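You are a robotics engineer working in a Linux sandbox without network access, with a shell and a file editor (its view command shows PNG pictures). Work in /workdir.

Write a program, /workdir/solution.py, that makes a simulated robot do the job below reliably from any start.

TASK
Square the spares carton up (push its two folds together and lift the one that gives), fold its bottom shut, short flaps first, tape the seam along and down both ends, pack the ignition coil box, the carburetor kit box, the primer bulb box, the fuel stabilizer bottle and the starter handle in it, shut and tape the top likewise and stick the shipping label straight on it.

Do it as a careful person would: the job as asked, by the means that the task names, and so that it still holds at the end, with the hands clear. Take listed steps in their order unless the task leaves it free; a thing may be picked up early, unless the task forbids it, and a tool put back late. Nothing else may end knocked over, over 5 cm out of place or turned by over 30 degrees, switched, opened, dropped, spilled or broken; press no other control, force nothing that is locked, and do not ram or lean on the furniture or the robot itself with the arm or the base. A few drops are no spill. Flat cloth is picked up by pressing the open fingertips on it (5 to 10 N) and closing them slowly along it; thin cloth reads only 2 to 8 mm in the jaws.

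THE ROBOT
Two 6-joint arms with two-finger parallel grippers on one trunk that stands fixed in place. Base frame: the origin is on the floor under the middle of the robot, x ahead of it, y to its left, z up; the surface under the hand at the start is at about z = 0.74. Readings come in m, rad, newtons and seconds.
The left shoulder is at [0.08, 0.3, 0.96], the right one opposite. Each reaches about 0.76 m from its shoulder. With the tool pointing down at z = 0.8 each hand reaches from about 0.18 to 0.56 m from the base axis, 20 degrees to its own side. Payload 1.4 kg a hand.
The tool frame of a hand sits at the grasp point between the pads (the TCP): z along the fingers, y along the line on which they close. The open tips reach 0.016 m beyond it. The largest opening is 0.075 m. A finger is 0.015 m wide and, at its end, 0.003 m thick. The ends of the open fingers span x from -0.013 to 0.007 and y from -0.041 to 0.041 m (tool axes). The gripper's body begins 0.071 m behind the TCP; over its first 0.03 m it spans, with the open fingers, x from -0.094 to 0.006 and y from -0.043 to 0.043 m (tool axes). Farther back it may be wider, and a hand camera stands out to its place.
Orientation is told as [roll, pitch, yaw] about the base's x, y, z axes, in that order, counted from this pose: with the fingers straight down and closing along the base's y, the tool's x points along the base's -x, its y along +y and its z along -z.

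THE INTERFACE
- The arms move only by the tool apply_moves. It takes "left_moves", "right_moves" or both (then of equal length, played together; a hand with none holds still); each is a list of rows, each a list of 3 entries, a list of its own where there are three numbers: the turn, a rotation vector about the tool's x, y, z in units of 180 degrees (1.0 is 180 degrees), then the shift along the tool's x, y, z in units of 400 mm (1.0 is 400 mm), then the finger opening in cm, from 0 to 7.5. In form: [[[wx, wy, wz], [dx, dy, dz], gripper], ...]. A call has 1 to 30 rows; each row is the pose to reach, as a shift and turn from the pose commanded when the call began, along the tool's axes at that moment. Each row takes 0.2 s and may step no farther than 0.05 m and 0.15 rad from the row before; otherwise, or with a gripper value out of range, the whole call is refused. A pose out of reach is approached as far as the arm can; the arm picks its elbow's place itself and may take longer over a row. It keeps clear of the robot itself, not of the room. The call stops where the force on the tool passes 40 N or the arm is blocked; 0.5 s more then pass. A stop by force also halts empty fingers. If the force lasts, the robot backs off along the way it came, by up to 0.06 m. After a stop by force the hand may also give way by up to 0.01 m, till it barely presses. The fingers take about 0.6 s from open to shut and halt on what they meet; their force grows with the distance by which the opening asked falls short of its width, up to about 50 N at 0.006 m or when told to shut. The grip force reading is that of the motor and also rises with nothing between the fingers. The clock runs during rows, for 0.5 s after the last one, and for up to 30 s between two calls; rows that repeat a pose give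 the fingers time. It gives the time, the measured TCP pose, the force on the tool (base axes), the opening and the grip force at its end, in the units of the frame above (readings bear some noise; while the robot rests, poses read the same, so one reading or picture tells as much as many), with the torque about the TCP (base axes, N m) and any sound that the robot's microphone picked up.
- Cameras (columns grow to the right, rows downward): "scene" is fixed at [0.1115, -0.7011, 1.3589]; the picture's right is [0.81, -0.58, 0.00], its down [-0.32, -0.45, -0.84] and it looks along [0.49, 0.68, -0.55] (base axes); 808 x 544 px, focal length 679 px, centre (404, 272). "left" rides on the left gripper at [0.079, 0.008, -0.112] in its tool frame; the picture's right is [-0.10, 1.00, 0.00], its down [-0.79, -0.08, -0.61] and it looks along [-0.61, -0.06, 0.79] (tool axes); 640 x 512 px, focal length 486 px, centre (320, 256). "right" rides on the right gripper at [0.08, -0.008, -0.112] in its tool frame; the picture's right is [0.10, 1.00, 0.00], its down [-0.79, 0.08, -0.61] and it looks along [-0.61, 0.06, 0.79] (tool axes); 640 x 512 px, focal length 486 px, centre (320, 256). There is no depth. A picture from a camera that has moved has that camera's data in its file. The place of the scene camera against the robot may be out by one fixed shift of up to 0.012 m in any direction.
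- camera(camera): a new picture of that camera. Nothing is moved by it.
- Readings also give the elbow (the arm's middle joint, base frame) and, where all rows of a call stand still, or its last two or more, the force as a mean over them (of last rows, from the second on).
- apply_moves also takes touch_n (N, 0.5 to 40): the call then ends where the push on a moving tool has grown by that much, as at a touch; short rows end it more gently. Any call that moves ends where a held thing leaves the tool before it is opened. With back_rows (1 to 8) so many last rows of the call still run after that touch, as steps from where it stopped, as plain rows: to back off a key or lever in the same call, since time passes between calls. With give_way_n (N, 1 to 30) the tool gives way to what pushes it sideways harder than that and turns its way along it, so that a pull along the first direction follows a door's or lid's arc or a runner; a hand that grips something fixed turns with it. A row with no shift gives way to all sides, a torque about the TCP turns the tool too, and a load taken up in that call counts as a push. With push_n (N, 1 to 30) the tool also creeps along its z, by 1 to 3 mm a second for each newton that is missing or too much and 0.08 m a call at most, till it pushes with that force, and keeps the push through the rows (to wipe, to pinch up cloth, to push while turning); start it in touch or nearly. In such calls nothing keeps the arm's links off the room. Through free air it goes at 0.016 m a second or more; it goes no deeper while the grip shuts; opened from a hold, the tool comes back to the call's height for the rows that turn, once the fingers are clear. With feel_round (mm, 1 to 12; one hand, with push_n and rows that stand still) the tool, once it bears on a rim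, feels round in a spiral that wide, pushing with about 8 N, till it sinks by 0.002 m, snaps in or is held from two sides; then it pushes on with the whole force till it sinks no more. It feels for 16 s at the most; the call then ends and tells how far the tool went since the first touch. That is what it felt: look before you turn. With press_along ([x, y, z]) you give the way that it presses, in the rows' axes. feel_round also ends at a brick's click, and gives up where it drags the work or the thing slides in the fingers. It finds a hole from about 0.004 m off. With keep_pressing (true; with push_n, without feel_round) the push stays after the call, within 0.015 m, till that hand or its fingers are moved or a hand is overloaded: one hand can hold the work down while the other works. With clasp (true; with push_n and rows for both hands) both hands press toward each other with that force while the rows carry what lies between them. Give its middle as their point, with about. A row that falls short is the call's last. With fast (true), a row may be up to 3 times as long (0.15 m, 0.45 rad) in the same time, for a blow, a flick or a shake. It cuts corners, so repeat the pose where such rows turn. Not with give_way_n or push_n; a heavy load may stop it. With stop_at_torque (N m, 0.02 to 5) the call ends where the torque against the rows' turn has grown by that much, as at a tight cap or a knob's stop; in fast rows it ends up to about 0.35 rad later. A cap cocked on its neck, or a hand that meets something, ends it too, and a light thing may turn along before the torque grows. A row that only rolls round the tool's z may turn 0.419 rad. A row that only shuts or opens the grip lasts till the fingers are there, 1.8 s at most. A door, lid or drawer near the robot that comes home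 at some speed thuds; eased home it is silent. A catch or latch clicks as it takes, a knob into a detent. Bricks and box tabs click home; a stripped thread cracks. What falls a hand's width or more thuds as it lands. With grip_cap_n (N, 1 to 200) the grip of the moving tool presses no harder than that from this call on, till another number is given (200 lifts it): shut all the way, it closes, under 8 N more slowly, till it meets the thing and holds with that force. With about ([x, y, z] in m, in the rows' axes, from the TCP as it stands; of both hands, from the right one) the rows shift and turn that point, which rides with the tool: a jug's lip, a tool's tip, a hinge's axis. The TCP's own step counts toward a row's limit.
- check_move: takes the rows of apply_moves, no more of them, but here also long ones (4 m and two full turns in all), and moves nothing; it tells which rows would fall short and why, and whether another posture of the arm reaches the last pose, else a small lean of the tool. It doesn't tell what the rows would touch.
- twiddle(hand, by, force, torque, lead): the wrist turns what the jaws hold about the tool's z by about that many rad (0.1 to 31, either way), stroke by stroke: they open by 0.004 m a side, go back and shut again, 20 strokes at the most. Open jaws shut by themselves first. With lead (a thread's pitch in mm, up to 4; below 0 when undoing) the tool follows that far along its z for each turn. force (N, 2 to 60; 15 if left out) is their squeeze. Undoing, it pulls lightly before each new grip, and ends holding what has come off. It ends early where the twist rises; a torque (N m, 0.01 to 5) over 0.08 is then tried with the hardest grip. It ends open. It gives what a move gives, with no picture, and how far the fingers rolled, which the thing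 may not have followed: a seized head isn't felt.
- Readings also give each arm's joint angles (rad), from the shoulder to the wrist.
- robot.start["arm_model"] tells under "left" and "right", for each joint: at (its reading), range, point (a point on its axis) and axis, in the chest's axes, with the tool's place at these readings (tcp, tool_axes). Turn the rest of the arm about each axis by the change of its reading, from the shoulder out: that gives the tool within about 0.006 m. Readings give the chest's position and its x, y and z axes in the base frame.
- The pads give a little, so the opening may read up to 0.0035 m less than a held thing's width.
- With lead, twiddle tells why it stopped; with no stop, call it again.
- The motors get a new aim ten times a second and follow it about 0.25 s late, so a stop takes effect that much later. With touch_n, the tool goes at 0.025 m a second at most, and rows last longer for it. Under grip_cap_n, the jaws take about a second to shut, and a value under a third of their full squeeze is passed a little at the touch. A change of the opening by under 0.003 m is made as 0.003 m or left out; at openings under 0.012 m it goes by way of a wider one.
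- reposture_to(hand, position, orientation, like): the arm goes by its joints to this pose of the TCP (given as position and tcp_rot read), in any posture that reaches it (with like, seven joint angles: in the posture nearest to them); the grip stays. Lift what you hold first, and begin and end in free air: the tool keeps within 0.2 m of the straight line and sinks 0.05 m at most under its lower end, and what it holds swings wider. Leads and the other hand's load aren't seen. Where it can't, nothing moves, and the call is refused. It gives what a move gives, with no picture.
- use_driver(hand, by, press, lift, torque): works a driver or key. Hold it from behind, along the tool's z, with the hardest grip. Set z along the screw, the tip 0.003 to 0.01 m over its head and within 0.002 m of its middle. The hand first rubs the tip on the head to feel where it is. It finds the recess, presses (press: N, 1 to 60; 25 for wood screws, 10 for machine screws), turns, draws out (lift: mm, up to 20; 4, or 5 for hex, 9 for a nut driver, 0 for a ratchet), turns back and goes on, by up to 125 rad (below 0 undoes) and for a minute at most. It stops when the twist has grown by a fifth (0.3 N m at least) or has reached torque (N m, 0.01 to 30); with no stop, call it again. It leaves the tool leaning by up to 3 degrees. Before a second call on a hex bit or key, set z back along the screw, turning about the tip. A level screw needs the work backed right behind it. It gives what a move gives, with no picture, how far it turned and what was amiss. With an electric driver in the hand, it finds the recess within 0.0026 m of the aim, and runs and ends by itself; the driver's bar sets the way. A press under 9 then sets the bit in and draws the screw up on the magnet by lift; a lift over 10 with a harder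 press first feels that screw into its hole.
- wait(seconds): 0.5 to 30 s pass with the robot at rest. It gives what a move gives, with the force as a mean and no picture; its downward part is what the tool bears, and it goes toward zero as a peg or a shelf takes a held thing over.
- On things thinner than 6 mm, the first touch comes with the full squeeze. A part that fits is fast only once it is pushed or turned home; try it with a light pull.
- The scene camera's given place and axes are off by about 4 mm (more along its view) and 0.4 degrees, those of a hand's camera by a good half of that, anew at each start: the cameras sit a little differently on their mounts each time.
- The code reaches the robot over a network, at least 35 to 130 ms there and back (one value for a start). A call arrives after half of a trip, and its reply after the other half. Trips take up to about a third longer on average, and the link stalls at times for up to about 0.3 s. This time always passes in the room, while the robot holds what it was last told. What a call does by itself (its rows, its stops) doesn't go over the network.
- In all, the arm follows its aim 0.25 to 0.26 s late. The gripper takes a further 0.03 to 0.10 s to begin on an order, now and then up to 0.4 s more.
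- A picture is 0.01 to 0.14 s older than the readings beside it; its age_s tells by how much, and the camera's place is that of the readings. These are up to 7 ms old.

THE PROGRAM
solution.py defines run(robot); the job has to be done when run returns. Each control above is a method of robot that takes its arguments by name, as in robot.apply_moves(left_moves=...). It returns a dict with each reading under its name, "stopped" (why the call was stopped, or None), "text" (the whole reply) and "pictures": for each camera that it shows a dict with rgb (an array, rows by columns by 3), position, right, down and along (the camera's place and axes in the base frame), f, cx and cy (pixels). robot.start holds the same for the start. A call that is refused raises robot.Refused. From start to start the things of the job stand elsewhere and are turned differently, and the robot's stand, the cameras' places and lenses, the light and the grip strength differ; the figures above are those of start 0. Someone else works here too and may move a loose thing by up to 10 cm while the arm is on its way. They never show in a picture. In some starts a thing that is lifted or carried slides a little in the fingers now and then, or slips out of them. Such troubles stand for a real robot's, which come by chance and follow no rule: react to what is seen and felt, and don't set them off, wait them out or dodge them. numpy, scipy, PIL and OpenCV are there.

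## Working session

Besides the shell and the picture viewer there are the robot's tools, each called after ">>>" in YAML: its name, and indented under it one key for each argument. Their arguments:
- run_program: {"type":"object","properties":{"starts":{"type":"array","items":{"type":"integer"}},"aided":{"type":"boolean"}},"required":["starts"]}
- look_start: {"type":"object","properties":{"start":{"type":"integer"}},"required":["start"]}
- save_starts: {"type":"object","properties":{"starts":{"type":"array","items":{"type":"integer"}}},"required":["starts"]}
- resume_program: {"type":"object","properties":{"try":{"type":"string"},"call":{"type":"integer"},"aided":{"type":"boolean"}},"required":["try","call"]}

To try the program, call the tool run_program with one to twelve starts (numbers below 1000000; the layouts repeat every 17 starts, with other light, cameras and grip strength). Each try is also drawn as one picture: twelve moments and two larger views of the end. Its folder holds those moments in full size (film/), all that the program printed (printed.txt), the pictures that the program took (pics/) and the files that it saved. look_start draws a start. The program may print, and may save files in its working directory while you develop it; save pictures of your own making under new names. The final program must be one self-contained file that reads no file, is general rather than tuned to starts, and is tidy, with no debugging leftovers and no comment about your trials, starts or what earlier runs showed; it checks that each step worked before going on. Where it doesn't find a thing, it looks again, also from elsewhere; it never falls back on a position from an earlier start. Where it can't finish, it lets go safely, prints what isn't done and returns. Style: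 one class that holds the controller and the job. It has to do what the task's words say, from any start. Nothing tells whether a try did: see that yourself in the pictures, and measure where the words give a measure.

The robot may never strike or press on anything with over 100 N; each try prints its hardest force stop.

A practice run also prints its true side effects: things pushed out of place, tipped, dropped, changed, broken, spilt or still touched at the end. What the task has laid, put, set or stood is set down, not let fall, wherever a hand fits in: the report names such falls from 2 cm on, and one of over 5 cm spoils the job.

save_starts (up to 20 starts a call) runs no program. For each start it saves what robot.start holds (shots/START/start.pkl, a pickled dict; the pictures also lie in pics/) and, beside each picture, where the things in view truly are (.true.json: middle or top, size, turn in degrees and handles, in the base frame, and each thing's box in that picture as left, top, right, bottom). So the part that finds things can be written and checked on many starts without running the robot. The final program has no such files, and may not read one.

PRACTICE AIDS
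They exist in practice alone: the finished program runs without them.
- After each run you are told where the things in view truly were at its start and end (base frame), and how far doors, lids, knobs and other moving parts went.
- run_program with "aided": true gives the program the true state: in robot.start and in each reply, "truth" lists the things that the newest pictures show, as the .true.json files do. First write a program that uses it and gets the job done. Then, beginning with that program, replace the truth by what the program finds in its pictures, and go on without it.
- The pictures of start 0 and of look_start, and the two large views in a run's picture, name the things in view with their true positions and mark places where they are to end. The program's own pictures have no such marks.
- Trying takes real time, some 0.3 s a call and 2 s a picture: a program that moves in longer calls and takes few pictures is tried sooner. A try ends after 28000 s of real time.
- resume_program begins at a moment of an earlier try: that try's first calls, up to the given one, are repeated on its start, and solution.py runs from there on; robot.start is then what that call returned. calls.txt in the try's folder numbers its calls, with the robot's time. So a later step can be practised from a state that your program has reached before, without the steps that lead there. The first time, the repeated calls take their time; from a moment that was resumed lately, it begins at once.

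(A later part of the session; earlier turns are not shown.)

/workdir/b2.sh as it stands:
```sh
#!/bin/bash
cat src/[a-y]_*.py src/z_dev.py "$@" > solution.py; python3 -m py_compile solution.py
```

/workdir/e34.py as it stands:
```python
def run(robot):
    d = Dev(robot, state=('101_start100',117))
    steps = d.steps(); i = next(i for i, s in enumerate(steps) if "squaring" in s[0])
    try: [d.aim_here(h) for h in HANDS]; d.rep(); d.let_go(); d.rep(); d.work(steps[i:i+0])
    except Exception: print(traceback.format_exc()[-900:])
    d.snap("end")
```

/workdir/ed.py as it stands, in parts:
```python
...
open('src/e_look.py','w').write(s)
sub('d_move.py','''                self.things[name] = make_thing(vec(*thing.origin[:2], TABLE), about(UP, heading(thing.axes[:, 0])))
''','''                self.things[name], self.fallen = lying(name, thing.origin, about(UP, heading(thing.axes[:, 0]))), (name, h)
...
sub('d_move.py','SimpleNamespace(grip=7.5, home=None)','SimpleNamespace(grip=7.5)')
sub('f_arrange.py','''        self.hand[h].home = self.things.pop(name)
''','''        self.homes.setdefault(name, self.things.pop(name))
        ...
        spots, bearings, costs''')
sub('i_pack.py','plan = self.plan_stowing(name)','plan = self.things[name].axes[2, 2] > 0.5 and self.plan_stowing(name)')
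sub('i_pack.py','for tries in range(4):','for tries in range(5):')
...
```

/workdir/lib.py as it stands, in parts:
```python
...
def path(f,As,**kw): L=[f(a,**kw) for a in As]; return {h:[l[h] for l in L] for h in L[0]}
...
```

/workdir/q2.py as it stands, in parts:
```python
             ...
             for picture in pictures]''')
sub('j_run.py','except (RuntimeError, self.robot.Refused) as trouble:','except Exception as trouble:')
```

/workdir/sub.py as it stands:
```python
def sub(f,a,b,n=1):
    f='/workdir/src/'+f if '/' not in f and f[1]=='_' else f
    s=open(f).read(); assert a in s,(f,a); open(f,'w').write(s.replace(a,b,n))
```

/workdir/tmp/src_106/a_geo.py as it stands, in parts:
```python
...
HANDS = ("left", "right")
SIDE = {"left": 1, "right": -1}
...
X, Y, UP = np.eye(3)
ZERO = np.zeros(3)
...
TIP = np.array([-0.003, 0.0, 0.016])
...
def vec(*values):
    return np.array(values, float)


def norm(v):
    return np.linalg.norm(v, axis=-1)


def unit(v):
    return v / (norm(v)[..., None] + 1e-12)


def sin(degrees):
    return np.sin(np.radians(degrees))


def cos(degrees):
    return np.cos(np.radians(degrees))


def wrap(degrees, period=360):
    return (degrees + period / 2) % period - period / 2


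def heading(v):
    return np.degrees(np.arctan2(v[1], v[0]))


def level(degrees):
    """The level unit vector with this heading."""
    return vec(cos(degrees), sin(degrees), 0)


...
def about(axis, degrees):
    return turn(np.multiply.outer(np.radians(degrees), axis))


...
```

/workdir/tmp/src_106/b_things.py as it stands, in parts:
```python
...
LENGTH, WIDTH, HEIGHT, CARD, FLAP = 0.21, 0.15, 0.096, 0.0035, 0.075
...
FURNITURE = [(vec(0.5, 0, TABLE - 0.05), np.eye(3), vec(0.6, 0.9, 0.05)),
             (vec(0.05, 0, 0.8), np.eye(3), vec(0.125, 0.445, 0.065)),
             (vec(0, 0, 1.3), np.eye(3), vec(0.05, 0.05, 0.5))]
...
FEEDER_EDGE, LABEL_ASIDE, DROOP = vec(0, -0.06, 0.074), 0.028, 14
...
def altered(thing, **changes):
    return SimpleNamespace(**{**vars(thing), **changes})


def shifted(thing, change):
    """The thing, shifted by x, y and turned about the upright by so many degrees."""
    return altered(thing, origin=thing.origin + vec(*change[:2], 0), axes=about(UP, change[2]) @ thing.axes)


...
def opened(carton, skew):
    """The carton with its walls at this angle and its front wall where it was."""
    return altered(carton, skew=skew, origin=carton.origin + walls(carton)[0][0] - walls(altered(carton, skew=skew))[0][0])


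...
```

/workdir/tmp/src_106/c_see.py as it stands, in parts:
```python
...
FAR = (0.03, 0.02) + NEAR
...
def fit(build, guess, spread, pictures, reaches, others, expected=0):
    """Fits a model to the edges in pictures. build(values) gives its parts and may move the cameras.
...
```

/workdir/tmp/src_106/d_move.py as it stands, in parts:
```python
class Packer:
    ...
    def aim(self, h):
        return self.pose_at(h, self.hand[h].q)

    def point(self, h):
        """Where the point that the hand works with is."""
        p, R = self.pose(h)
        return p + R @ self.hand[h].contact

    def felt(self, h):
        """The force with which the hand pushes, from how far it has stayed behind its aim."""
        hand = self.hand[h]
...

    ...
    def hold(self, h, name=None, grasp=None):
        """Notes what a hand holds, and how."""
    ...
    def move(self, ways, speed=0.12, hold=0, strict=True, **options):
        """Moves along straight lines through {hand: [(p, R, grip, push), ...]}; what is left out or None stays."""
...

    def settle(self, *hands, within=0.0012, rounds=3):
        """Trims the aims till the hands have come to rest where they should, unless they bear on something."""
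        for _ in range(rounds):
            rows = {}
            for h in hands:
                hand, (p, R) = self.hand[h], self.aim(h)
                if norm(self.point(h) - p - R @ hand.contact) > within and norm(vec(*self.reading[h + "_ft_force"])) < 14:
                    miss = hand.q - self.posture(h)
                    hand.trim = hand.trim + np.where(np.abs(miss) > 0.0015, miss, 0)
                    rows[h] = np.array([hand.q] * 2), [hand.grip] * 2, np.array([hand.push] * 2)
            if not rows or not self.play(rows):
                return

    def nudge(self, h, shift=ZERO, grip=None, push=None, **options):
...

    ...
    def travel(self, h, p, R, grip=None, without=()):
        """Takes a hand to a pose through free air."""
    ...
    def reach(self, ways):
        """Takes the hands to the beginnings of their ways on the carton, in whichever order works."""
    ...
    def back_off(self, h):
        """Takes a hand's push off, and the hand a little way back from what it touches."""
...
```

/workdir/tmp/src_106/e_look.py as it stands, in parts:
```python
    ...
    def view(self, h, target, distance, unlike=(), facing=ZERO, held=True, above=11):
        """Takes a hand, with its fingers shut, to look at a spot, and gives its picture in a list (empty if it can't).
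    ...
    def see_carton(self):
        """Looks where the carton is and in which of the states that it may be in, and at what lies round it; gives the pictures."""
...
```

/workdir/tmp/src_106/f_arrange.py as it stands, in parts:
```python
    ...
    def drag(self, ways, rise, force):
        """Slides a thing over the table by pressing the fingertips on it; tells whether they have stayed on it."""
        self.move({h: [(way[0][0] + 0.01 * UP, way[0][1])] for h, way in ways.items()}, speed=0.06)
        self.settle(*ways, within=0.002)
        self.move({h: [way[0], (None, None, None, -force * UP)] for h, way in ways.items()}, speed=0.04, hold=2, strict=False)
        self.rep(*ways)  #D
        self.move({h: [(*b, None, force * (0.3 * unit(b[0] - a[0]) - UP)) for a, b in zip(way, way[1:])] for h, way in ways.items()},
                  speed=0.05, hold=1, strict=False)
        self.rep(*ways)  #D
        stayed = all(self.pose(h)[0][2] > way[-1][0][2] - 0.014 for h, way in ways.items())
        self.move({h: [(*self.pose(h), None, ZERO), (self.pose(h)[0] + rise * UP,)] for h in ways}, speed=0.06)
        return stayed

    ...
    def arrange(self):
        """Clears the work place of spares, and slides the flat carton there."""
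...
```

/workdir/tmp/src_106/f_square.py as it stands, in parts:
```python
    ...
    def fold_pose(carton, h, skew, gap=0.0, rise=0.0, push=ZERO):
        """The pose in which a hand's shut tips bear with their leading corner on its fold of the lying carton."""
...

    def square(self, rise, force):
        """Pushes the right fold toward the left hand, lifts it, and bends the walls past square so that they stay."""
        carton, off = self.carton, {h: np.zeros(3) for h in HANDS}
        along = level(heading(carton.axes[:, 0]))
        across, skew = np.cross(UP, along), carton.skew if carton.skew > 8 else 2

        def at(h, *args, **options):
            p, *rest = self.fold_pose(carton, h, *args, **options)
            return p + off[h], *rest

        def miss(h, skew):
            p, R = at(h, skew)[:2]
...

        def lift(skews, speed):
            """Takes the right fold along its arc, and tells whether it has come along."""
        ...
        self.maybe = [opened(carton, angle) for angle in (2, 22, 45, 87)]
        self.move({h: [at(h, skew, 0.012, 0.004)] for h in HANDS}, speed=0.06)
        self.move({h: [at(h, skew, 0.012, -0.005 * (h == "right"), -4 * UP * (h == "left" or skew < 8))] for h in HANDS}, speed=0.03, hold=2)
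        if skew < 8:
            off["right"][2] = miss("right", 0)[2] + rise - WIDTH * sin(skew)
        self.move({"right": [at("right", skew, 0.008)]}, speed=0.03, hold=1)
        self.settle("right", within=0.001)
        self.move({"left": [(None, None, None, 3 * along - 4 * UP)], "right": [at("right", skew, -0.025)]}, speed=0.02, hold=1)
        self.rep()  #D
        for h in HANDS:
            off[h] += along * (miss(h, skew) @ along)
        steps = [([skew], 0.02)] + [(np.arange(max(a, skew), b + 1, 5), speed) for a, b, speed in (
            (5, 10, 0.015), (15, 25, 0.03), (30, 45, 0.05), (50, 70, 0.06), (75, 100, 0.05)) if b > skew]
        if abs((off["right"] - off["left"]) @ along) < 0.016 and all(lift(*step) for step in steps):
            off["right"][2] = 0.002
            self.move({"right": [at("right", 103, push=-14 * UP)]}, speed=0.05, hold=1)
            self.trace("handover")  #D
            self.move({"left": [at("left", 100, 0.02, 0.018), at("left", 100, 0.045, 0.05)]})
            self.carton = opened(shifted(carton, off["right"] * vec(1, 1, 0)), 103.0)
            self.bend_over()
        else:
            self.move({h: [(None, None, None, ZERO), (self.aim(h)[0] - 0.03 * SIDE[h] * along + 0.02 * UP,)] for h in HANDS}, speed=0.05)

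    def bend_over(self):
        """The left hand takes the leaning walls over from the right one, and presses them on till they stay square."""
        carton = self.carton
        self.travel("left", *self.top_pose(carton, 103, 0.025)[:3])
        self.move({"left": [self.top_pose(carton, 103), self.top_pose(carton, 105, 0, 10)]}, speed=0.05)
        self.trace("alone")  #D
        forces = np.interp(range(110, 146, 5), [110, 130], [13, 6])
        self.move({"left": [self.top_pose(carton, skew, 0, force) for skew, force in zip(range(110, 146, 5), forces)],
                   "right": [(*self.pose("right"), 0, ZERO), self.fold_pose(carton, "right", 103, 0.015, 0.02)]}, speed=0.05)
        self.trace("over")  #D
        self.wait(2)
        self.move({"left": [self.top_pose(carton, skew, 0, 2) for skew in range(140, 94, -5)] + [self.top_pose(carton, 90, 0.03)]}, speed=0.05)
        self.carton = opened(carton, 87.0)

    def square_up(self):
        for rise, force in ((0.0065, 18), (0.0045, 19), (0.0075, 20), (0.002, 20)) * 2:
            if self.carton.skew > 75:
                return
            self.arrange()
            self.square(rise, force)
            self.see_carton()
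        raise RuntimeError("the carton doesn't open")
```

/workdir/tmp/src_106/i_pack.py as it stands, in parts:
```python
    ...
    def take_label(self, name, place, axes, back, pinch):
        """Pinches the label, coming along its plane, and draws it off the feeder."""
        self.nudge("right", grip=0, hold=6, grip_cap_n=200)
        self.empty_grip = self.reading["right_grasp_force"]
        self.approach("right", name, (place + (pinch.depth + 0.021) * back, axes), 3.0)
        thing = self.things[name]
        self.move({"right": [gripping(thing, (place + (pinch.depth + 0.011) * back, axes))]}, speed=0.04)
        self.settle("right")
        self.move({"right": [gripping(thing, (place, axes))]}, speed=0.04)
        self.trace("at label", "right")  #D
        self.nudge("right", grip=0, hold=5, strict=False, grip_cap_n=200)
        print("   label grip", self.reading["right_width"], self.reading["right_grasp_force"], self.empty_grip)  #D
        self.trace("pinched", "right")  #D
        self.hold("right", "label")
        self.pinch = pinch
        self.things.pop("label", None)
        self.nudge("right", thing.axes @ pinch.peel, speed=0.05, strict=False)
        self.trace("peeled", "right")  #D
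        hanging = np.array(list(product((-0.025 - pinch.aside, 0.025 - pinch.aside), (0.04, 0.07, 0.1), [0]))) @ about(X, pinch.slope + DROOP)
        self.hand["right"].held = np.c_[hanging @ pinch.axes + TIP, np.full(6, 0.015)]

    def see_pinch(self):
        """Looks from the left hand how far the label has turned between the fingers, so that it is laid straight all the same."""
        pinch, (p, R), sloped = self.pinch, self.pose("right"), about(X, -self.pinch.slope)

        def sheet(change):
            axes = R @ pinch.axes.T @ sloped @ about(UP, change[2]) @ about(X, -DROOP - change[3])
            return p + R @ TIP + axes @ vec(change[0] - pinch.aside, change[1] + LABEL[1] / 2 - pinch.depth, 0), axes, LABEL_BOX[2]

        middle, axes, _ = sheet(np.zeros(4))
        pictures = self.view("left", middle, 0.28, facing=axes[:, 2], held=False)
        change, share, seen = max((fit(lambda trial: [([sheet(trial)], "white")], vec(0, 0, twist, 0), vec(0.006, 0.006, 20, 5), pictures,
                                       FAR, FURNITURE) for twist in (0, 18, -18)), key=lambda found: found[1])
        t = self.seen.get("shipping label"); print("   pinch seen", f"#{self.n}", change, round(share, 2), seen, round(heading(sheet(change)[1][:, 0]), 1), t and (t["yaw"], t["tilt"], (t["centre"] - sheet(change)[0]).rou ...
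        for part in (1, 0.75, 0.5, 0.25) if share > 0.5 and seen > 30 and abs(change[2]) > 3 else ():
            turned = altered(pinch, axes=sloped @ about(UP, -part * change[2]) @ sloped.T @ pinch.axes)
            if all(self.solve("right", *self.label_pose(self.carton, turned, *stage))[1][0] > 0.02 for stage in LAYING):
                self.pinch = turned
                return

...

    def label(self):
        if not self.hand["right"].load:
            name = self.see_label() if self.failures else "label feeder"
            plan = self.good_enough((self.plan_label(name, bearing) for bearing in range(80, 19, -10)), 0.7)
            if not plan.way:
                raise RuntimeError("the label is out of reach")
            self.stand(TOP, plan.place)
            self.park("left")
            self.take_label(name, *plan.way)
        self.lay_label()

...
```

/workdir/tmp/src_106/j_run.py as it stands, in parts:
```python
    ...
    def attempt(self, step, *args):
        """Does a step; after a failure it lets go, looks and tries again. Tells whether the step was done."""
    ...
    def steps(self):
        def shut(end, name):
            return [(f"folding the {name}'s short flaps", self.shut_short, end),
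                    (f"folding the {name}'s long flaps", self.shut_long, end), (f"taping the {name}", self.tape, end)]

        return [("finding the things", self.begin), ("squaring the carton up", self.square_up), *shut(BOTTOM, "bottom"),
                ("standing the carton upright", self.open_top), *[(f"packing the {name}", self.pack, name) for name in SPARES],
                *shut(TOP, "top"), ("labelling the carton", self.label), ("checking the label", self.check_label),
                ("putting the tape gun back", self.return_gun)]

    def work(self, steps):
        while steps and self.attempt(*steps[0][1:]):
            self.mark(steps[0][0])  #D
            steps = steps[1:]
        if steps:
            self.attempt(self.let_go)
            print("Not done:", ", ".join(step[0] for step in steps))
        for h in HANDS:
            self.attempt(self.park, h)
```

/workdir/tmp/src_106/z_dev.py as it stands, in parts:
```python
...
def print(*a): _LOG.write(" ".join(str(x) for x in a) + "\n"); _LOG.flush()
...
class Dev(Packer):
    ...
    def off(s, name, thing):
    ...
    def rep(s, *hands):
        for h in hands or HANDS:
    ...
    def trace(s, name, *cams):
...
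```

```bash
cd /workdir && sed -n '99,102p;105,108p;126,129p;225,260p' runs/106_start151/log.txt | cut -c1-170; echo; for f in runs/{101,103,106}_start*/log.txt; do echo -n "$(echo $f | cut -d/ -f2 | sed 's/_start/_/') "; grep "   lift" $f | awk '{ if ($2=="2:" && $4<0.1) printf "R"; else if ($2=="100:") printf "+"; else if ($4>0.161||$4<0.139) printf "t"; }'; echo -n "; "; done
```

```text
   astray []
  #280 t=542.1 l pt [0.447 0.112 0.739] e [-1.3  1.8 -1.1] deg [ 0.8 -0.2 -0. ] F [-0.1, 4.2, 5.5] w 0.0 39.1
  #280 t=542.1 r pt [ 0.346 -0.229  0.746] e [ 2.1 -1.8  3.4] deg [ 0.2 -0.4 -0. ] F [-0.8, -0.3, 0.6] w 0.0 0.0
   lift 2: r 0.0454 skew 65 [ 0.6  1.9 -2.3] [-39.6 -65.1  16.1]
   astray []
  #299 t=572.6 l pt [0.424 0.074 0.739] e [-2.9  2.4 -1. ] deg [0.7 0.3 0.1] F [-0.8, 5.0, 5.8] w 0.0 39.3
  #299 t=572.6 r pt [ 0.343 -0.273  0.745] e [ 3.8 -3.   3.3] deg [ 0.2 -0.6  0.2] F [0.4, -1.4, -0.9] w 0.0 0.0
   lift 2: r 0.0456 skew 64 [ 0.7  3.  -5.3] [-40.  -63.2  18.8]
   astray []
  #354 t=657.0 l pt [0.415 0.084 0.74 ] e [-2.2  1.6 -0.3] deg [0.8 0.1 0.1] F [0.7, 4.3, 6.5] w 0.0 38.8
  #354 t=657.0 r pt [ 0.353 -0.265  0.738] e [ 4.  -1.2 -0. ] deg [-0.  -0.2  0.4] F [1.2, 0.3, -0.8] w 0.0 0.0
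   lift 2: r 0.1510 skew 2 [ 3.4 19.  -0.3] [-3.3  2.1 -0. ]
   drag plan carton [0. 0. 0.] [0. 0. 0.] -1.09
   astray []
  #607 t=1034.5 l pt [0.443 0.13  0.74 ] e [-2.3  1.  -0.4] deg [ 0.4  0.  -0.1] F [1.8, 3.7, 4.4] w 0.0 39.0
  #607 t=1034.5 r pt [ 0.36  -0.215  0.745] e [ 5.2 -2.4  4.1] deg [ 0.2 -0.5 -0.1] F [-0.6, -1.3, 0.2] w 0.0 0.1
   lift 2: r 0.1517 skew 4 [ 4.4 19.6 -3.8] [-3.8  2.2 -0.5]
   lift 10: r 0.1519 skew 10 [ 4.2 18.4 -2.3] [-3.4  2.1 -0.6]
   lift 25: r 0.1526 skew 27 [ 3.5 17.7 -7.9] [-3.4  1.7 -0.2]
   lift 45: r 0.1537 skew 48 [  1.   11.8 -10.9] [-2.7  1.7 -0.8]
   lift 70: r 0.1543 skew 73 [-0.5  5.2 -9.5] [-2.7  0.8 -0.3]
   lift 100: r 0.1572 skew 100 [ -3.    1.3 -15.1] [-1.4  1.7 -0.6]
== handover #615 at [0.422 0.047 0.819] x -106.0 z [ 0.96 -0.28  0.05] skew 104 bot [2 0 0 0] top [0 0 0 0]
  #615 t=1050.1 l pt [0.444 0.131 0.739] e [-1.4  1.7 -0.6] deg [ 0.9  0.3 -0.2] F [-2.2, -1.7, 3.2] w 0.0 38.3
  #615 t=1050.1 r pt [ 0.396 -0.034  0.889] e [24.2 -5.9 -0.6] deg [-0.9 -4.2 -1.6] F [1.5, 0.1, 8.4] w 0.0 0.0
== alone #619 at [0.424 0.05  0.816] x -106.2 z [ 0.96 -0.28  0.02] skew 108 bot [1 0 0 0] top [0 ? 0 0]
  #619 t=1056.9 l pt [0.406 0.087 0.891] e [ 5.1  5.6 -5.9] deg [ 0.9 -0.9 -0.2] F [1.3, 0.3, 7.4] w 0.0 38.9
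  #619 t=1056.9 r pt [ 0.361 -0.056  0.86 ] e [-10.4 -27.9 -30.1] deg [-7.6  4.  -1.4] F [0.2, 0.1, 0.4] w 0.0 0.0
== over #621 at [0.436 0.088 0.817] x -98.0 z [ 0.99 -0.14  0.  ] skew 135 bot [1 0 0 0] top [0 0 0 0]
  #621 t=1062.2 l pt [0.42  0.172 0.826] e [ -2.7   9.4 -12.1] deg [ 1.9  0.6 -0.1] F [0.4, -0.1, 0.8] w 0.0 38.2
  #621 t=1062.2 r pt [ 0.37  -0.046  0.911] e [ 2.5 -3.4  3.3] deg [ 0.5  0.7 -0.3] F [1.1, 0.0, -0.4] w 0.0 0.0
   find carton #628 -2 4 4 mm 0.3 deg sk 88/89 0.81 313 | -3 4 4 mm 0.2 deg sk 88/89 0.79 303
MARK squaring the carton up call 628 t 1075.0 cpu 159
   carry [0.39 0.  ] -90 [ 0.  0. -1.] 0.88
   find carton #641 2 1 -1 mm -0.8 deg sk 91/90 0.75 305 | 2 1 -1 mm -0.8 deg sk 91/90 0.75 304
   plans [0.86, 0.79]
   find carton #646 -9 5 -1 mm 3.1 deg sk 87/90 0.69 241 | -3 -12 -1 mm 10.5 deg sk 98/90 0.56 193
Trouble: the carton has been moved
    at check_carton:1325 < reach:1059 < fold:1957 < shut_short:1983 < attempt:2372 #646
== trouble #647 at [ 0.383 -0.001  0.864] x -90.1 z [ 0. -0. -1.] skew 90 bot [1 0 0 0] top [0 0 ? 0]
   find carton #655 -1 3 -1 mm 0.2 deg sk 91/90 0.77 313 | -1 4 -1 mm 0.2 deg sk 92/90 0.75 307
   plans [0.76, 0.68]
   sweep left 1 off 0.001 f 0.1 [-0.  -0.1  0.2] slid -0.000
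   sweep right 3 off 0.001 f -0.4 [-0.2 -0.4  0.4] slid 0.001
   sweep left 12 off 0.001 f 3.4 [ 0.2 -3.1 -1.9] slid -0.001
   sweep right 16 off 0.000 f 2.6 [-0.3  2.5 -0.7] slid -0.000
   sweep left 25 off 0.000 f 5.0 [ 0.1 -4.4 -2.4] slid 0.000
   sweep right 27 off 0.003 f 4.6 [ 0.3  3.7 -2.9] slid -0.002

101_100 ; 101_79 +; 101_80 +; 101_81 +; 101_82 R+; 101_84 R+; 101_85 R+; 101_86 R+; 101_90 +; 101_91 +; 101_94 +; 101_95 R+; 103_101 +; 103_117 R+; 103_134 +; 103_87 ; 103_88 RtRt+; 103_89 +; 103_92 R+; 103_93 +; 103_96 +; 103_97 +; 103_98 +; 103_99 +; 106_102 RR+; 106_103 R+; 106_104 +; 106_105 R+; 106_106 +; 106_107 +; 106_108 +; 106_109 +; 106_117 R+; 106_151 RRRtRRRtRRRtR+; 106_87 +; 106_93 +; 
```

```bash
cd /workdir && cat > p62.py <<'EOF'
import re,glob,sys,numpy as np
rows=[]
for r in sys.argv[1:]:
  for f in sorted(glob.glob(f'runs/{r}_start*/log.txt')):
    L=open(f).read().split('MARK squaring')[0]; k=0
    for m in re.finditer(r"Trouble|  #(\d+) t=\S+ l pt \[(.*?)\] e \[(.*?)\].*F \[(.*?)\].*\n  #\d+ t=\S+ r pt \[(.*?)\] e \[(.*?)\].*F \[(.*?)\] w 0.0\d* \S+\n((?:   lift.*\n|  STOP.*\n|  TEXT.*\n)+)",L):
        if m[0]=='Trouble': k=0; continue
        if 'lift' not in m[8]: continue
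        rise=(6.5,4.5,7.5,2)[k%4]; k+=1
        last=[l for l in m[8].splitlines() if 'lift' in l]; a=last[-1].split()
        out='+' if a[1]=='100:' else 'R' if float(a[3])<.12 else 't'
        e=np.array(m[6].split(),float); el=np.array(m[3].split(),float)
        rows.append((rise+e[2],rise,out,a[1],el[2],f[5:-8],m[7],last[0].split('skew')[1][:4]))
for r in sorted(rows): print('%.1f rise %.1f %s %s lz %.1f %s F[%s] sk%s'%r)
EOF
python3 p62.py 101 103 106 | awk '{print $1,$3,$4,$7,$8}' | sed 's/_start/_/' | paste - - - -
```

```text
2.0 2.0 t -0.3 106_151	2.5 2.0 t -0.5 106_151	2.9 2.0 t 0.4 103_88	3.0 2.0 t -0.4 106_151
5.2 4.5 t 0.0 103_88	5.4 6.5 + -1.5 106_102	6.1 6.5 + -1.8 106_104	6.2 4.5 + 0.6 106_103
6.2 6.5 + -1.4 103_98	6.4 4.5 + 1.8 101_84	6.6 6.5 + 1.8 106_93	6.7 6.5 + -0.6 101_81
6.8 6.5 + -2.2 106_107	7.0 6.5 + -0.1 101_79	7.2 6.5 + -3.6 101_90	7.2 6.5 + -1.3 103_134
7.4 6.5 + -0.2 103_96	7.5 4.5 + -0.1 101_95	7.8 4.5 R -1.0 106_151	7.8 6.5 + -2.4 106_87
8.2 4.5 + -0.3 101_86	8.2 4.5 + 0.4 106_105	8.3 4.5 + -0.2 103_92	8.3 6.5 + -2.3 103_97
8.4 6.5 + 1.5 106_106	8.5 4.5 + -1.7 103_117	8.5 6.5 + -1.2 101_91	8.5 6.5 + -0.5 103_89
8.5 6.5 + 0.3 103_88	8.6 4.5 + -0.4 106_151	8.7 6.5 + 1.8 103_93	8.8 4.5 + -0.6 101_85
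8.8 6.5 + -1.6 101_80	8.8 7.5 t -1.7 106_102	8.9 6.5 + 0.4 103_99	9.1 6.5 + -0.6 106_109
9.1 6.5 + 1.1 103_101	9.2 6.5 R -0.3 106_151	9.3 4.5 R -0.3 106_151	9.3 6.5 R -2.2 103_117
9.5 6.5 R -0.5 106_151	9.6 4.5 + 0.9 106_117	9.6 6.5 + 2.2 101_94	9.8 4.5 + -1.2 101_82
9.9 4.5 R -1.8 106_102	9.9 6.5 R -1.1 106_151	9.9 7.5 R -0.4 106_151	10.0 6.5 R -0.7 106_117
10.2 6.5 R 0.0 106_105	10.3 6.5 + 0.8 106_108	10.6 6.5 R -1.2 101_82	11.0 7.5 R -1.2 106_151
11.2 4.5 R 0.5 106_151	11.2 6.5 R -0.2 101_95	11.3 6.5 R 1.4 101_84	11.4 6.5 R -0.6 106_151
11.9 7.5 R -0.2 106_151	12.0 6.5 R -0.6 101_85	12.0 6.5 R -0.0 101_86	12.5 6.5 R -1.2 103_92
12.5 6.5 R 0.8 106_103	12.8 6.5 R 0.6 103_88	14.3 7.5 R 0.2 103_88	15.0 6.5 R -2.0 106_102
```

```bash
cd /workdir && cat > /tmp/ed1.py <<'EOF'
import sys; sys.path.insert(0,'/workdir')
from sub import sub
sub('f_square.py','''        self.rep()  #D
        for h in HANDS:
            off[h] += along * (miss(h, skew) @ along)
''','''        self.rep()  #D
        for h in HANDS:
            off[h] += along * (miss(h, skew) @ along)
        self.move({"right": [at("right", skew)]}, speed=0.02, hold=1)
        self.settle("right", within=0.0008, rounds=5, only=UP)
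        self.rep()  #D
''')
sub('f_square.py','''        """Pushes the right fold toward the left hand, lifts it, and bends the walls past square so that they stay."""''',
'''        """Pushes the right fold toward the left hand, lifts it, and bends the walls past square so that they stay.

        The right tips rise so far from their touch on the table: lower, they tilt the whole carton; higher, they ride over it."""''')
sub('f_square.py','((0.0065, 18), (0.0045, 19), (0.0075, 20), (0.002, 20)) * 2','((0.007, 18), (0.006, 19), (0.008, 20), (0.0045, 20)) * 2')
sub('d_move.py','''    def settle(self, *hands, within=0.0012, rounds=3):
        """Trims the aims till the hands have come to rest where they should, unless they bear on something."""''',
'''    def settle(self, *hands, within=0.0012, rounds=3, only=1):
        """Trims the aims till the hands have come to rest where they should (only along some axes), unless they bear on something."""''')
sub('d_move.py','if norm(self.point(h) - p - R @ hand.contact) > within and','if norm(only * (self.point(h) - p - R @ hand.contact)) > within and')
sub('f_arrange.py','''        self.move({h: [way[0], (None, None, None, -force * UP)] for h, way in ways.items()}, speed=0.04, hold=2, strict=False)
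        self.rep(*ways)  #D
        self.move({h: [(*b, None, force * (0.3 * unit(b[0] - a[0]) - UP)) for a, b in zip(way, way[1:])] for h, way in ways.items()},
                  speed=0.05, hold=1, strict=False)
''','''        press, lack = dict.fromkeys(ways, force), dict.fromkeys(ways, 0.0)
        for _ in range(3):
            press = {h: press[h] + 0.6 * max(lack[h], 0) for h in ways}
            self.move({h: [way[0], (None, None, None, -press[h] * UP)] for h, way in ways.items()}, speed=0.04, hold=2, strict=False)
            self.rep(*ways)  #D
            lack = {h: force - self.reading[h + "_ft_force"][2] for h in ways}
            if max(lack.values()) < 0.5 * force:
                break
        self.move({h: [(*b, None, 0.3 * force * unit(b[0] - a[0]) - press[h] * UP) for a, b in zip(way, way[1:])]
                   for h, way in ways.items()}, speed=0.05, hold=1, strict=False)
''')
sub('i_pack.py','''about(X, -DROOP - change[3])
''','''about(X, -DROOP - change[3]) @ about(Y, change[4])
''')
sub('i_pack.py','''        middle, axes, _ = sheet(np.zeros(4))
        pictures = self.view("left", middle, 0.28, facing=axes[:, 2], held=False)
        change, share, seen = max((fit(lambda trial: [([sheet(trial)], "white")], vec(0, 0, twist, 0), vec(0.006, 0.006, 20, 5), pictures,
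                                       FAR, FURNITURE) for twist in (0, 18, -18)), key=lambda found: found[1])
''','''        middle, axes, _ = sheet(np.zeros(5))
        pictures, spread = self.view("left", middle, 0.28, facing=axes[:, 2], held=False), vec(0.006, 0.006, 20, 5, 6)
        change, share, seen = max((fit(lambda trial: [([sheet(trial)], "white")], vec(0, 0, twist, 0, 0), spread, pictures, FAR, FURNITURE)
                                   for twist in (0, 18, -18)), key=lambda found: found[1])
        skew = np.mean(wrap(heading(sheet(change)[1]) - heading(axes))[:2])
''')
sub('i_pack.py','and abs(change[2]) > 3 else ():','and abs(skew) > 2.5 else ():')
sub('i_pack.py','about(UP, -part * change[2])','about(UP, -part * skew)')
sub('i_pack.py','change, round(share, 2), seen, round(heading(sheet(change)[1][:, 0]), 1), t and','change, round(share, 2), seen, round(skew, 1), t and')
sub('i_pack.py','''        self.pinch = pinch
        self.things.pop("label", None)
''','''        self.pinch = altered(pinch, home=self.aim("right"))
        self.things.pop("label", None)
''')
sub('i_pack.py','''    def label(self):
''','''    def return_label(self):
        """Lowers a label that couldn't be laid to where it was taken, and lets go."""
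        p, R = self.pinch.home
        self.travel("right", p + 0.08 * UP, R)
        self.move({"right": [(p,)]}, speed=0.05, strict=False)
        self.hold("right")
        self.nudge("right", grip=3.0, hold=3)
        self.back_off("right")

    def label(self):
''')
sub('j_run.py','''("labelling the carton", self.label), ("checking the label", self.check_label),
                ("putting the tape gun back", self.return_gun)]''','''("labelling the carton", self.label), ("putting the tape gun back", self.return_gun),
                ("making sure of the label", self.check_label)]''')
sub('j_run.py','''            self.attempt(self.let_go)
''','''            self.attempt(self.return_label if self.hand["right"].load == "label" else self.let_go)
''')
EOF
python3 /tmp/ed1.py && cat rs.sh && grep -n "MARK finding\|find carton #268" runs/106_start151/log.txt | cut -c1-80
```

```text
#!/bin/bash
# rs.sh RUN CALL "first step words" N  -> solution.py continues N steps from there
cat > e34.py <<F
def run(robot):
    d = Dev(robot, state=('$1',$2))
    steps = d.steps(); i = next(i for i, s in enumerate(steps) if "$3" in s[0])
    try: $5; d.work(steps[i:i+$4])
    except Exception: print(traceback.format_exc()[-900:])
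    d.snap("end")
F
sed -i 's/try: ; /try: /' e34.py; ./b2.sh e34.py
25:MARK finding the things call 97 t 232.3 cpu 60
97:   find carton #268 37 55 -1 mm 8.1 deg sk 1/2 0.91 180 | 37 55 -1 mm 8.1 deg
```

```bash
cd /workdir && ./rs.sh 106_start151 268 "squaring" 1
```

```text
(no output)
```

>>> resume_program:
  try: "106_start151"
  call: 268
  aided: true

```text
start 151: the program ran to its end; ended at 657 s after 77 calls; force stops 0; side effects: none; picture: runs/107_start151/film.png
truly, at the start (base frame, m): spares carton middle [0.301, -0.247, 0.742], turned -125.0 degrees; ignition coil box middle [0.477, -0.168, 0.758], turned 41.0 degrees; spares carton inside top [0.266, -0.223, 0.818], turned -125.0 degrees; carburetor kit box middle [0.6, -0.028, 0.752], turned 48.0 degrees; primer bulb box middle [0.513, 0.047, 0.756], turned 43.0 degrees; fuel stabilizer bottle middle [0.357, 0.067, 0.753], turned -119.0 degrees; starter handle middle [0.368, -0.039, 0.75], turned 42.0 degrees; shipping label middle [0.053, -0.526, 0.815], turned -157.0 degrees; spares carton back wall middle [0.216, -0.37, 0.751], turned to 178.0 degrees (shut 90.0, open 0.0); spares carton left wall middle [0.318, -0.222, 0.748], turned to 2.0 degrees (shut 90.0, open 0.0); spares carton back bottom flap middle [0.145, -0.321, 0.751], turned to 0.0 degrees (shut 90.0, open 0.0); spares carton front bottom flap middle [0.23, -0.198, 0.742], turned to 0.0 degrees (shut 90.0, open 0.0); spares carton back top flap middle [0.287, -0.419, 0.751], turned to 0.0 degrees (shut 90.0, open 0.0); spares carton left bottom flap middle [0.25, -0.175, 0.748], turned to 0.0 degrees (shut 90.0, open 0.0); spares carton front top flap middle [0.372, -0.296, 0.742], turned to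 0.0 degrees (shut 90.0, open 0.0); spares carton left top flap middle [0.386, -0.269, 0.748], turned to 0.0 degrees (shut 90.0, open 0.0)
truly, at the end (base frame, m): spares carton middle [0.419, -0.039, 0.742], turned -103.0 degrees; ignition coil box middle [-0.026, -0.76, 0.758], turned -101.0 degrees; carburetor kit box middle [0.151, -0.815, 0.752], turned -80.0 degrees; fuel stabilizer bottle middle [0.231, -0.686, 0.753], turned 116.0 degrees; starter handle middle [0.084, -0.716, 0.75], turned 2.0 degrees; shipping label middle [0.053, -0.526, 0.815], turned -157.0 degrees; leaflet middle [0.486, -0.49, 0.873], turned -137.0 degrees; label feeder middle [0.063, -0.55, 0.777], turned -157.0 degrees; spares carton right bottom flap middle [0.314, -0.128, 0.818], turned to 0.0 degrees (shut 90.0, open 0.0); spares carton right wall middle [0.394, -0.147, 0.819], turned to 87.4 degrees (shut 90.0, open 0.0); spares carton left bottom flap middle [0.361, 0.08, 0.819], turned to 0.0 degrees (shut 90.0, open 0.0)
truly, parts that move: spares carton back wall turns from 90 (shut) to 0 (open) degrees: 178 at the start, 45 to 178 on the way, 92.6 at the end; spares carton left wall turns from 90 (shut) to 0 (open) degrees: 2 at the start, 2 to 135 on the way, 87.4 at the end; spares carton back bottom flap turns from 90 (shut) to 0 (open) degrees: 0 at the start, 0 to 0 on the way, 0 at the end; spares carton front bottom flap turns from 90 (shut) to 0 (open) degrees: 0 at the start, 0 to 0.2 on the way, 0.2 at the end; spares carton back top flap turns from 90 (shut) to 0 (open) degrees: 0 at the start, 0 to 0 on the way, 0 at the end; spares carton left bottom flap turns from 90 (shut) to 0 (open) degrees: 0 at the start, 0 to 0 on the way, 0 at the end; spares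 carton front top flap turns from 90 (shut) to 0 (open) degrees: 0 at the start, 0 to 0.1 on the way, 0.1 at the end; spares carton left top flap turns from 90 (shut) to 0 (open) degrees: 0 at the start, 0 to 2.7 on the way, 1.2 at the end
```

```bash
cd /workdir; grep -v "astray\|plan\|press" runs/107_start151/log.txt | cut -c1-150 | head -60
```

```text
  #280 t=541.7 l pt [0.446 0.112 0.739] e [-1.6  2.  -0.8] deg [ 0.8 -0.1 -0.1] F [1.3, 3.6, 7.0] w 0.0 38.1
  #280 t=541.7 r pt [ 0.346 -0.229  0.747] e [ 2.6 -1.4  3.9] deg [ 0.3 -0.2 -0.1] F [-2.0, -0.5, 0.8] w 0.0 0.0
  #283 t=544.7 l pt [0.447 0.113 0.739] e [-1.3  2.7 -0.8] deg [ 0.8 -0.1  0. ] F [1.2, 3.2, 6.6] w 0.0 38.3
  #283 t=544.7 r pt [ 0.345 -0.227  0.743] e [1.2 0.4 0.1] deg [-0.3 -0.4  0.1] F [0.0, -1.1, 0.1] w 0.0 0.1
   lift 2: r 0.0376 skew 65 [ 0.4 -0.5  3.4] [-40.8 -64.8  14.6]
   find carton #290 13 25 1 mm 9.2 deg sk 3/2 0.76 246 | 13 25 1 mm 9.2 deg sk 3/2 0.75 246
  #299 t=574.1 r pt [ 0.379 -0.204  0.747] e [ 0.9  0.3 -1.7] deg [-0.3  0.4 -0.2] F [0.4, 1.4, 6.0] w 0.0 0.0
  #299 t=574.1 l pt [ 0.382 -0.025  0.749] e [-1.2 -1.   0.4] deg [-0.2  0.2 -0.5] F [-1.7, -0.6, 10.3] w 0.0 38.5
  #300 t=577.5 r pt [ 0.394 -0.15   0.747] e [ 1.   0.3 -2.2] deg [-0.3  0.4 -0.1] F [-1.5, -1.2, 1.4] w 0.0 0.1
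  #300 t=577.5 l pt [0.394 0.021 0.75 ] e [ 6.8 -8.5  1.4] deg [-2.  -1.2 -0.1] F [0.9, -4.8, 7.2] w 0.0 38.9
   find carton #306 -1 9 -0 mm -1.5 deg sk 2/2 0.96 232 | -1 9 -0 mm -1.5 deg sk 2/2 0.95 232
   find leaflet #306 1 4 mm -0.8 deg 0.20 75 | 13 1 mm 4.5 deg 0.19 79
  #318 t=601.6 l pt [0.449 0.117 0.739] e [-2.   0.9 -0.9] deg [ 0.4 -0.   0.1] F [4.0, 4.4, 5.8] w 0.0 38.8
  #318 t=601.6 r pt [ 0.348 -0.223  0.746] e [ 2.4 -2.6  3.3] deg [-0.2 -0.2 -0.3] F [-0.8, 0.2, 0.0] w 0.0 0.0
  #321 t=604.6 l pt [0.449 0.117 0.739] e [-2.   0.9 -0.9] deg [ 0.4 -0.   0.1] F [3.3, 4.2, 5.5] w 0.0 38.9
  #321 t=604.6 r pt [ 0.346 -0.223  0.742] e [ 0.3 -0.8 -0.3] deg [-0.  -0.1  0.1] F [-0.6, -0.2, 0.7] w 0.0 0.1
   lift 2: r 0.1506 skew 2 [ 5.5 17.5  0.4] [-3.3  1.7 -0.1]
   lift 10: r 0.1502 skew 8 [ 4.7 16.1  3.2] [-2.9  1.6 -0.2]
   lift 25: r 0.1502 skew 22 [ 4.6 15.2 -1. ] [-2.4  1.7 -0.2]
   lift 45: r 0.1498 skew 41 [ 3.  11.8 -5.2] [-2.3  1.1 -1.2]
   lift 70: r 0.1494 skew 71 [ 1.   5.  -7.9] [-1.2  0.6 -0.5]
   lift 100: r 0.1517 skew 102 [ -1.1  -2.1 -12.4] [-0.5  2.4 -0.9]
== handover #329 at [0.43  0.035 0.818] x -108.0 z [ 0.95 -0.31 -0.  ] skew 106 bot [0 0 0 0] top [? 0 0 2]
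  #329 t=620.1 l pt [0.451 0.12  0.739] e [ 0.   3.4 -0.8] deg [ 0.8 -0.1 -0. ] F [0.4, -1.6, 1.9] w 0.0 38.3
  #329 t=620.1 r pt [ 0.404 -0.044  0.884] e [ 4.1  2.7 -5.6] deg [-0.4 -1.  -0.6] F [0.7, 0.7, 10.5] w 0.0 0.1
== alone #333 at [0.431 0.038 0.815] x -108.0 z [ 0.95 -0.31  0.  ] skew 108 bot [0 0 0 0] top [0 ? 0 1]
  #333 t=627.9 l pt [0.435 0.064 0.889] e [ 1.4  3.5 -3.9] deg [ 0.9 -0.5 -0.1] F [1.2, -0.9, 8.2] w 0.0 37.8
  #333 t=627.9 r pt [ 0.406 -0.04   0.882] e [ 6.4  7.3 -7.2] deg [-0.2 -1.7 -0.2] F [1.6, 3.3, 8.3] w 0.0007 4.0
== over #335 at [0.445 0.078 0.818] x -103.1 z [ 0.97 -0.23 -0.  ] skew 135 bot [0 0 0 0] top [? 0 0 1]
  #335 t=633.0 l pt [0.458 0.154 0.821] e [ -0.4  12.8 -13.7] deg [2.2 0.6 0.3] F [1.5, -0.3, 0.5] w 0.0 38.1
  #335 t=633.0 r pt [ 0.392 -0.06   0.901] e [-2.9  1.6 -6.4] deg [-0.3  0.8  0.2] F [-0.8, -0.4, -0.8] w 0.0 0.0
   find carton #342 -1 4 1 mm 0.1 deg sk 87/87 0.76 292 | -1 4 1 mm 0.1 deg sk 87/87 0.76 292
MARK squaring the carton up call 342 t 645.5 cpu 23
== end #345 at [ 0.418 -0.042  0.819] x -102.7 z [ 0.98 -0.22  0.  ] skew 87 bot [? 0 ? 0] top [? 0 ? ?]
```

```bash
cd /workdir && python3 - <<'EOF'
import re,glob,sys,numpy as np
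rows=[]
for r in '101 103 106'.split():
  for f in sorted(glob.glob(f'runs/{r}_start*/log.txt')):
    L=open(f).read().split('MARK squaring')[0]; k=0
    for m in re.finditer(r"Trouble|  #(\d+) t=\S+ l pt \[(.*?)\] e \[(.*?)\].*F \[(.*?)\].*\n  #\d+ t=\S+ r pt \[(.*?)\] e \[(.*?)\].*F \[(.*?)\] w 0.0\d* \S+\n((?:   lift.*\n|  STOP.*\n|  TEXT.*\n)+)",L):
        if m[0]=='Trouble': k=0; continue
        if 'lift' not in m[8]: continue
        rise=(6.5,4.5,7.5,2)[k%4]; k+=1
        last=[l for l in m[8].splitlines() if 'lift' in l]; a=last[-1].split()
        out='+' if a[1]=='100:' else 'R' if float(a[3])<.12 else 't'
        e=np.array(m[6].split(),float); pl,pr=(np.array(m[i].split(),float) for i in (2,5)); al=(pr-pl)[:2]; d=np.linalg.norm(al); al/=d
        rows.append((round(1e3*d),rise+e[2],out,e[:2]@al,float(last[0].split()[3])*1e3-150,pr[2]))
print('; '.join('%d h%.1f %s lag%.0f r%.0f z%.0f'%(*r[:5],1e3*r[5]-740) for r in sorted(rows)))
EOF
```

```text
350 h15.0 R lag-2 r-96 z11; 351 h12.8 R lag-2 r-100 z11; 352 h5.4 + lag4 r2 z39; 352 h10.0 R lag0 r-103 z7; 352 h11.0 R lag-1 r-100 z7; 352 h11.9 R lag-4 r-100 z8; 352 h14.3 R lag-2 r-95 z12; 353 h8.3 + lag2 r2 z7; 353 h11.2 R lag-0 r-104 z8; 353 h11.4 R lag-1 r-104 z7; 353 h12.5 R lag2 r-107 z10; 354 h2.0 t lag0 r1 z-2; 354 h3.0 t lag2 r1 z-2; 354 h8.5 + lag-1 r2 z5; 354 h8.8 + lag3 r2 z8; 354 h9.2 R lag-1 r-105 z6; 354 h9.5 R lag1 r-106 z5; 354 h11.2 R lag1 r-102 z8; 354 h12.5 R lag1 r-108 z11; 355 h7.2 + lag3 r2 z5; 355 h7.2 + lag3 r-0 z7; 355 h7.8 + lag3 r2 z9; 355 h8.6 + lag1 r2 z5; 355 h9.6 + lag0 r3 z6; 355 h9.9 R lag1 r-102 z11; 355 h11.3 R lag3 r-96 z10; 355 h12.0 R lag2 r-103 z9; 356 h6.4 + lag4 r2 z5; 356 h6.7 + lag4 r3 z6; 356 h6.8 + lag4 r-0 z7; 356 h7.4 + lag4 r1 z6; 356 h7.5 + lag2 r1 z4; 356 h7.8 R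 lag2 r-104 z5; 356 h8.3 + lag4 r2 z6; 356 h8.4 + lag1 r1 z5; 356 h8.5 + lag3 r1 z6; 356 h8.5 + lag3 r1 z5; 356 h9.1 + lag3 r2 z5; 356 h9.3 R lag1 r-105 z6; 356 h9.3 R lag1 r-102 z5; 356 h9.9 R lag1 r-105 z6; 356 h9.9 R lag2 r-106 z6; 356 h12.0 R lag3 r-106 z10; 357 h6.1 + lag5 r1 z6; 357 h7.0 + lag5 r1 z6; 357 h8.8 t lag4 r1 z2; 357 h8.9 + lag3 r2 z8; 357 h9.1 + lag6 r2 z7; 358 h2.5 t lag3 r-2 z-2; 358 h5.2 t lag6 r3 z3; 358 h6.6 + lag5 r2 z7; 358 h8.8 + lag6 r2 z7; 358 h9.6 + lag5 r2 z8; 358 h9.8 + lag4 r2 z8; 358 h10.6 R lag4 r-100 z9; 359 h2.9 t lag6 r1 z0; 359 h6.2 + lag5 r1 z6; 359 h6.2 + lag7 r2 z5; 359 h8.2 + lag4 r2 z5; 359 h8.5 + lag5 r2 z7; 359 h8.7 + lag6 r1 z9; 359 h10.3 + lag6 r-0 z6; 361 h10.2 R lag7 r-104 z7; 362 h8.2 + lag7 r1 z5
```

```bash
cd /workdir && cat > /tmp/ed2.py <<'EOF'
import sys; sys.path.insert(0,'/workdir')
from sub import sub
sub('d_move.py','''    def settle(self, *hands, within=0.0012, rounds=3, only=1):
        """Trims the aims till the hands have come to rest where they should (only along some axes), unless they bear on something."""''','''    def settle(self, *hands, within=0.0012, rounds=3):
        """Trims the aims till the hands have come to rest where they should, unless they bear on something."""''')
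sub('d_move.py','if norm(only * (self.point(h) - p - R @ hand.contact)) > within and','if norm(self.point(h) - p - R @ hand.contact) > within and')
s=open('/workdir/src/f_square.py').read()
a=s.index('    def square(self'); b=s.index('    def bend_over')
s=s[:a]+'''    def square(self, rise):
        """Pushes the right fold toward the left hand, lifts it, and bends the walls past square so that they stay.

        The right tips rise so far from their touch on the table. Gives 1 where that was too low, so that they tilted the
        whole carton, and -1 where it was too high, so that they rode over it."""
        carton, off = self.carton, {h: np.zeros(3) for h in HANDS}
        along = level(heading(carton.axes[:, 0]))
        across, skew = np.cross(UP, along), carton.skew if carton.skew > 8 else 2

        def at(h, *args, **options):
            p, *rest = self.fold_pose(carton, h, *args, **options)
            return p + off[h], *rest

        def miss(h, skew):
            p, R = at(h, skew)[:2]
            return self.point(h) - p - R @ TIP

        def lift(skews, speed):
            """Takes the right fold along its arc, and gives how far outside the arc the tips have ended."""
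            ways = {"left": [], "right": []}
            for skew in skews:
                wall = along * cos(skew) + UP * sin(skew)
                push = np.interp(skew, [2, 12], [0, 2]) * np.cross(wall, across) - wall * np.interp(skew, [20, 70, 100], [18, 10, 14])
                ways["left"].append(at("left", skew, push=-along * (push @ along) - 4 * UP))
                ways["right"].append(at("right", skew, push=push))
            self.move(ways, speed=speed)
            spot = WIDTH * wall + miss("right", skew) - along * (miss("left", 0) @ along)
            off["right"] -= 0.3 * across * (spot @ across)
            print("   lift %d: r %.4f skew %.0f" % (skew, norm(spot), np.degrees(np.arctan2(spot[2], spot @ along))), self.felt("right").round(1), (1e3 * miss("left", 0)).round(1))  #D
            return np.hypot(spot @ along, spot[2]) - WIDTH

        self.reach({h: [at(h, skew, 0.015, 0.03)] for h in HANDS})
        self.maybe = [opened(carton, angle) for angle in (2, 22, 45, 87)]
        self.move({h: [at(h, skew, 0.012, 0.004)] for h in HANDS}, speed=0.06)
        self.move({"left": [at("left", skew, 0.012, 0, -4 * UP)], "right": [at("right", skew, 0.012, -0.005, -4 * UP * (skew < 8))]},
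                  speed=0.03, hold=2)
        height = off["right"][2] = (miss("right", 0)[2] + rise - WIDTH * sin(skew)) * (skew < 8)
        for gap in (0.01, 0.005, -0.005, -0.015, -0.022, -0.027, -0.03):
            self.move({"left": [(None, None, None, 3 * along - 4 * UP)], "right": [at("right", skew, gap)]}, speed=0.02, hold=1)
            print("   height %.1f for %.1f" % (1e3 * (off["right"][2] + miss("right", skew)[2] - height + rise), 1e3 * rise))  #D
            off["right"][2] += 0.7 * (height - off["right"][2] - miss("right", skew)[2])
        self.rep()  #D
        for h in HANDS:
            off[h] += along * (miss(h, skew) @ along)
        error = 0.7 * (off["right"] - off["left"]) @ along
        for first, last, speed in ((skew, skew, 0.02), (5, 10, 0.015), (15, 25, 0.03), (30, 45, 0.05), (50, 70, 0.06), (75, 100, 0.05)):
            if abs(error) < 0.011 and last >= skew:
                error = lift(np.arange(max(first, skew), last + 1, 5), speed)
        if abs(error) >= 0.011:
            self.move({h: [(None, None, None, ZERO), (self.aim(h)[0] - 0.03 * SIDE[h] * along + 0.02 * UP,)] for h in HANDS}, speed=0.05)
            return np.sign(error)
        off["right"][2] = 0.002
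        self.move({"right": [at("right", 103, push=-14 * UP)]}, speed=0.05, hold=1)
        self.trace("handover")  #D
        self.move({"left": [at("left", 100, 0.02, 0.018), at("left", 100, 0.045, 0.05)]})
        self.carton = opened(shifted(carton, off["right"] * vec(1, 1, 0)), 103.0)
        self.bend_over()
        return 0

'''+s[b:]
a=s.index('    def square_up')
s=s[:a]+'''    def square_up(self):
        rise = 0.0068
        for _ in range(8):
            if self.carton.skew > 75:
                return
            self.arrange()
            rise = np.clip(rise + 0.0012 * self.square(rise), 0.003, 0.01)
            self.see_carton()
        raise RuntimeError("the carton doesn't open")
'''
open('/workdir/src/f_square.py','w').write(s)
EOF
python3 /tmp/ed2.py && ./rs.sh 106_start151 268 "squaring" 1
```

```text
(no output)
```

>>> resume_program:
  try: "106_start151"
  call: 268
  aided: true

```text
start 151: the program ran to its end; ended at 595 s after 38 calls; force stops 0; side effects: none; picture: runs/108_start151/film.png
truly, at the start (base frame, m): spares carton middle [0.301, -0.247, 0.742], turned -125.0 degrees; ignition coil box middle [0.477, -0.168, 0.758], turned 41.0 degrees; spares carton inside top [0.266, -0.223, 0.818], turned -125.0 degrees; carburetor kit box middle [0.6, -0.028, 0.752], turned 48.0 degrees; primer bulb box middle [0.513, 0.047, 0.756], turned 43.0 degrees; fuel stabilizer bottle middle [0.357, 0.067, 0.753], turned -119.0 degrees; starter handle middle [0.368, -0.039, 0.75], turned 42.0 degrees; shipping label middle [0.053, -0.526, 0.815], turned -157.0 degrees; spares carton back wall middle [0.216, -0.37, 0.751], turned to 178.0 degrees (shut 90.0, open 0.0); spares carton left wall middle [0.318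, -0.222, 0.748], turned to 2.0 degrees (shut 90.0, open 0.0); spares carton back bottom flap middle [0.145, -0.321, 0.751], turned to 0.0 degrees (shut 90.0, open 0.0); spares carton front bottom flap middle [0.23, -0.198, 0.742], turned to 0.0 degrees (shut 90.0, open 0.0); spares carton back top flap middle [0.287, -0.419, 0.751], turned to 0.0 degrees (shut 90.0, open 0.0); spares carton left bottom flap middle [0.25, -0.175, 0.748], turned to 0.0 degrees (shut 90.0, open 0.0); spares carton front top flap middle [0.372, -0.296, 0.742], turned to 0.0 degrees (shut 90.0, open 0.0); spares carton left top flap middle [0.386, -0.269, 0.748], turned to 0.0 degrees (shut 90.0, open 0.0)
truly, at the end (base frame, m): spares carton middle [0.42, -0.04, 0.742], turned -101.0 degrees; ignition coil box middle [-0.026, -0.76, 0.758], turned -101.0 degrees; carburetor kit box middle [0.151, -0.815, 0.752], turned -80.0 degrees; fuel stabilizer bottle middle [0.231, -0.686, 0.753], turned 116.0 degrees; starter handle middle [0.084, -0.716, 0.75], turned 2.0 degrees; shipping label middle [0.053, -0.526, 0.815], turned -157.0 degrees; leaflet middle [0.486, -0.49, 0.873], turned -137.0 degrees; label feeder middle [0.063, -0.55, 0.777], turned -157.0 degrees; spares carton right bottom flap middle [0.318, -0.13, 0.818], turned to 0.0 degrees (shut 90.0, open 0.0); spares carton right wall middle [0.399, -0.147, 0.819], turned to 88.4 degrees (shut 90.0, open 0.0); spares carton left bottom flap middle [0.36, 0.079, 0.819], turned to 0.0 degrees (shut 90.0, open 0.0)
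truly, parts that move: spares carton back wall turns from 90 (shut) to 0 (open) degrees: 178 at the start, 45.8 to 178 on the way, 91.6 at the end; spares carton left wall turns from 90 (shut) to 0 (open) degrees: 2 at the start, 2 to 134.2 on the way, 88.4 at the end; spares carton back bottom flap turns from 90 (shut) to 0 (open) degrees: 0 at the start, 0 to 0 on the way, 0 at the end; spares carton front bottom flap turns from 90 (shut) to 0 (open) degrees: 0 at the start, 0 to 0.5 on the way, 0.5 at the end; spares carton back top flap turns from 90 (shut) to 0 (open) degrees: 0 at the start, 0 to 0 on the way, 0 at the end; spares carton left bottom flap turns from 90 (shut) to 0 (open) degrees: 0 at the start, 0 to 0 on the way, 0 at the end; spares carton front top flap turns from 90 (shut) to 0 (open) degrees: 0 at the start, 0 to 0 on the way, 0 at the end; spares carton left top flap turns from 90 (shut) to 0 (open) degrees: 0 at the start, 0 to 3 on the way, 1.3 at the end
```

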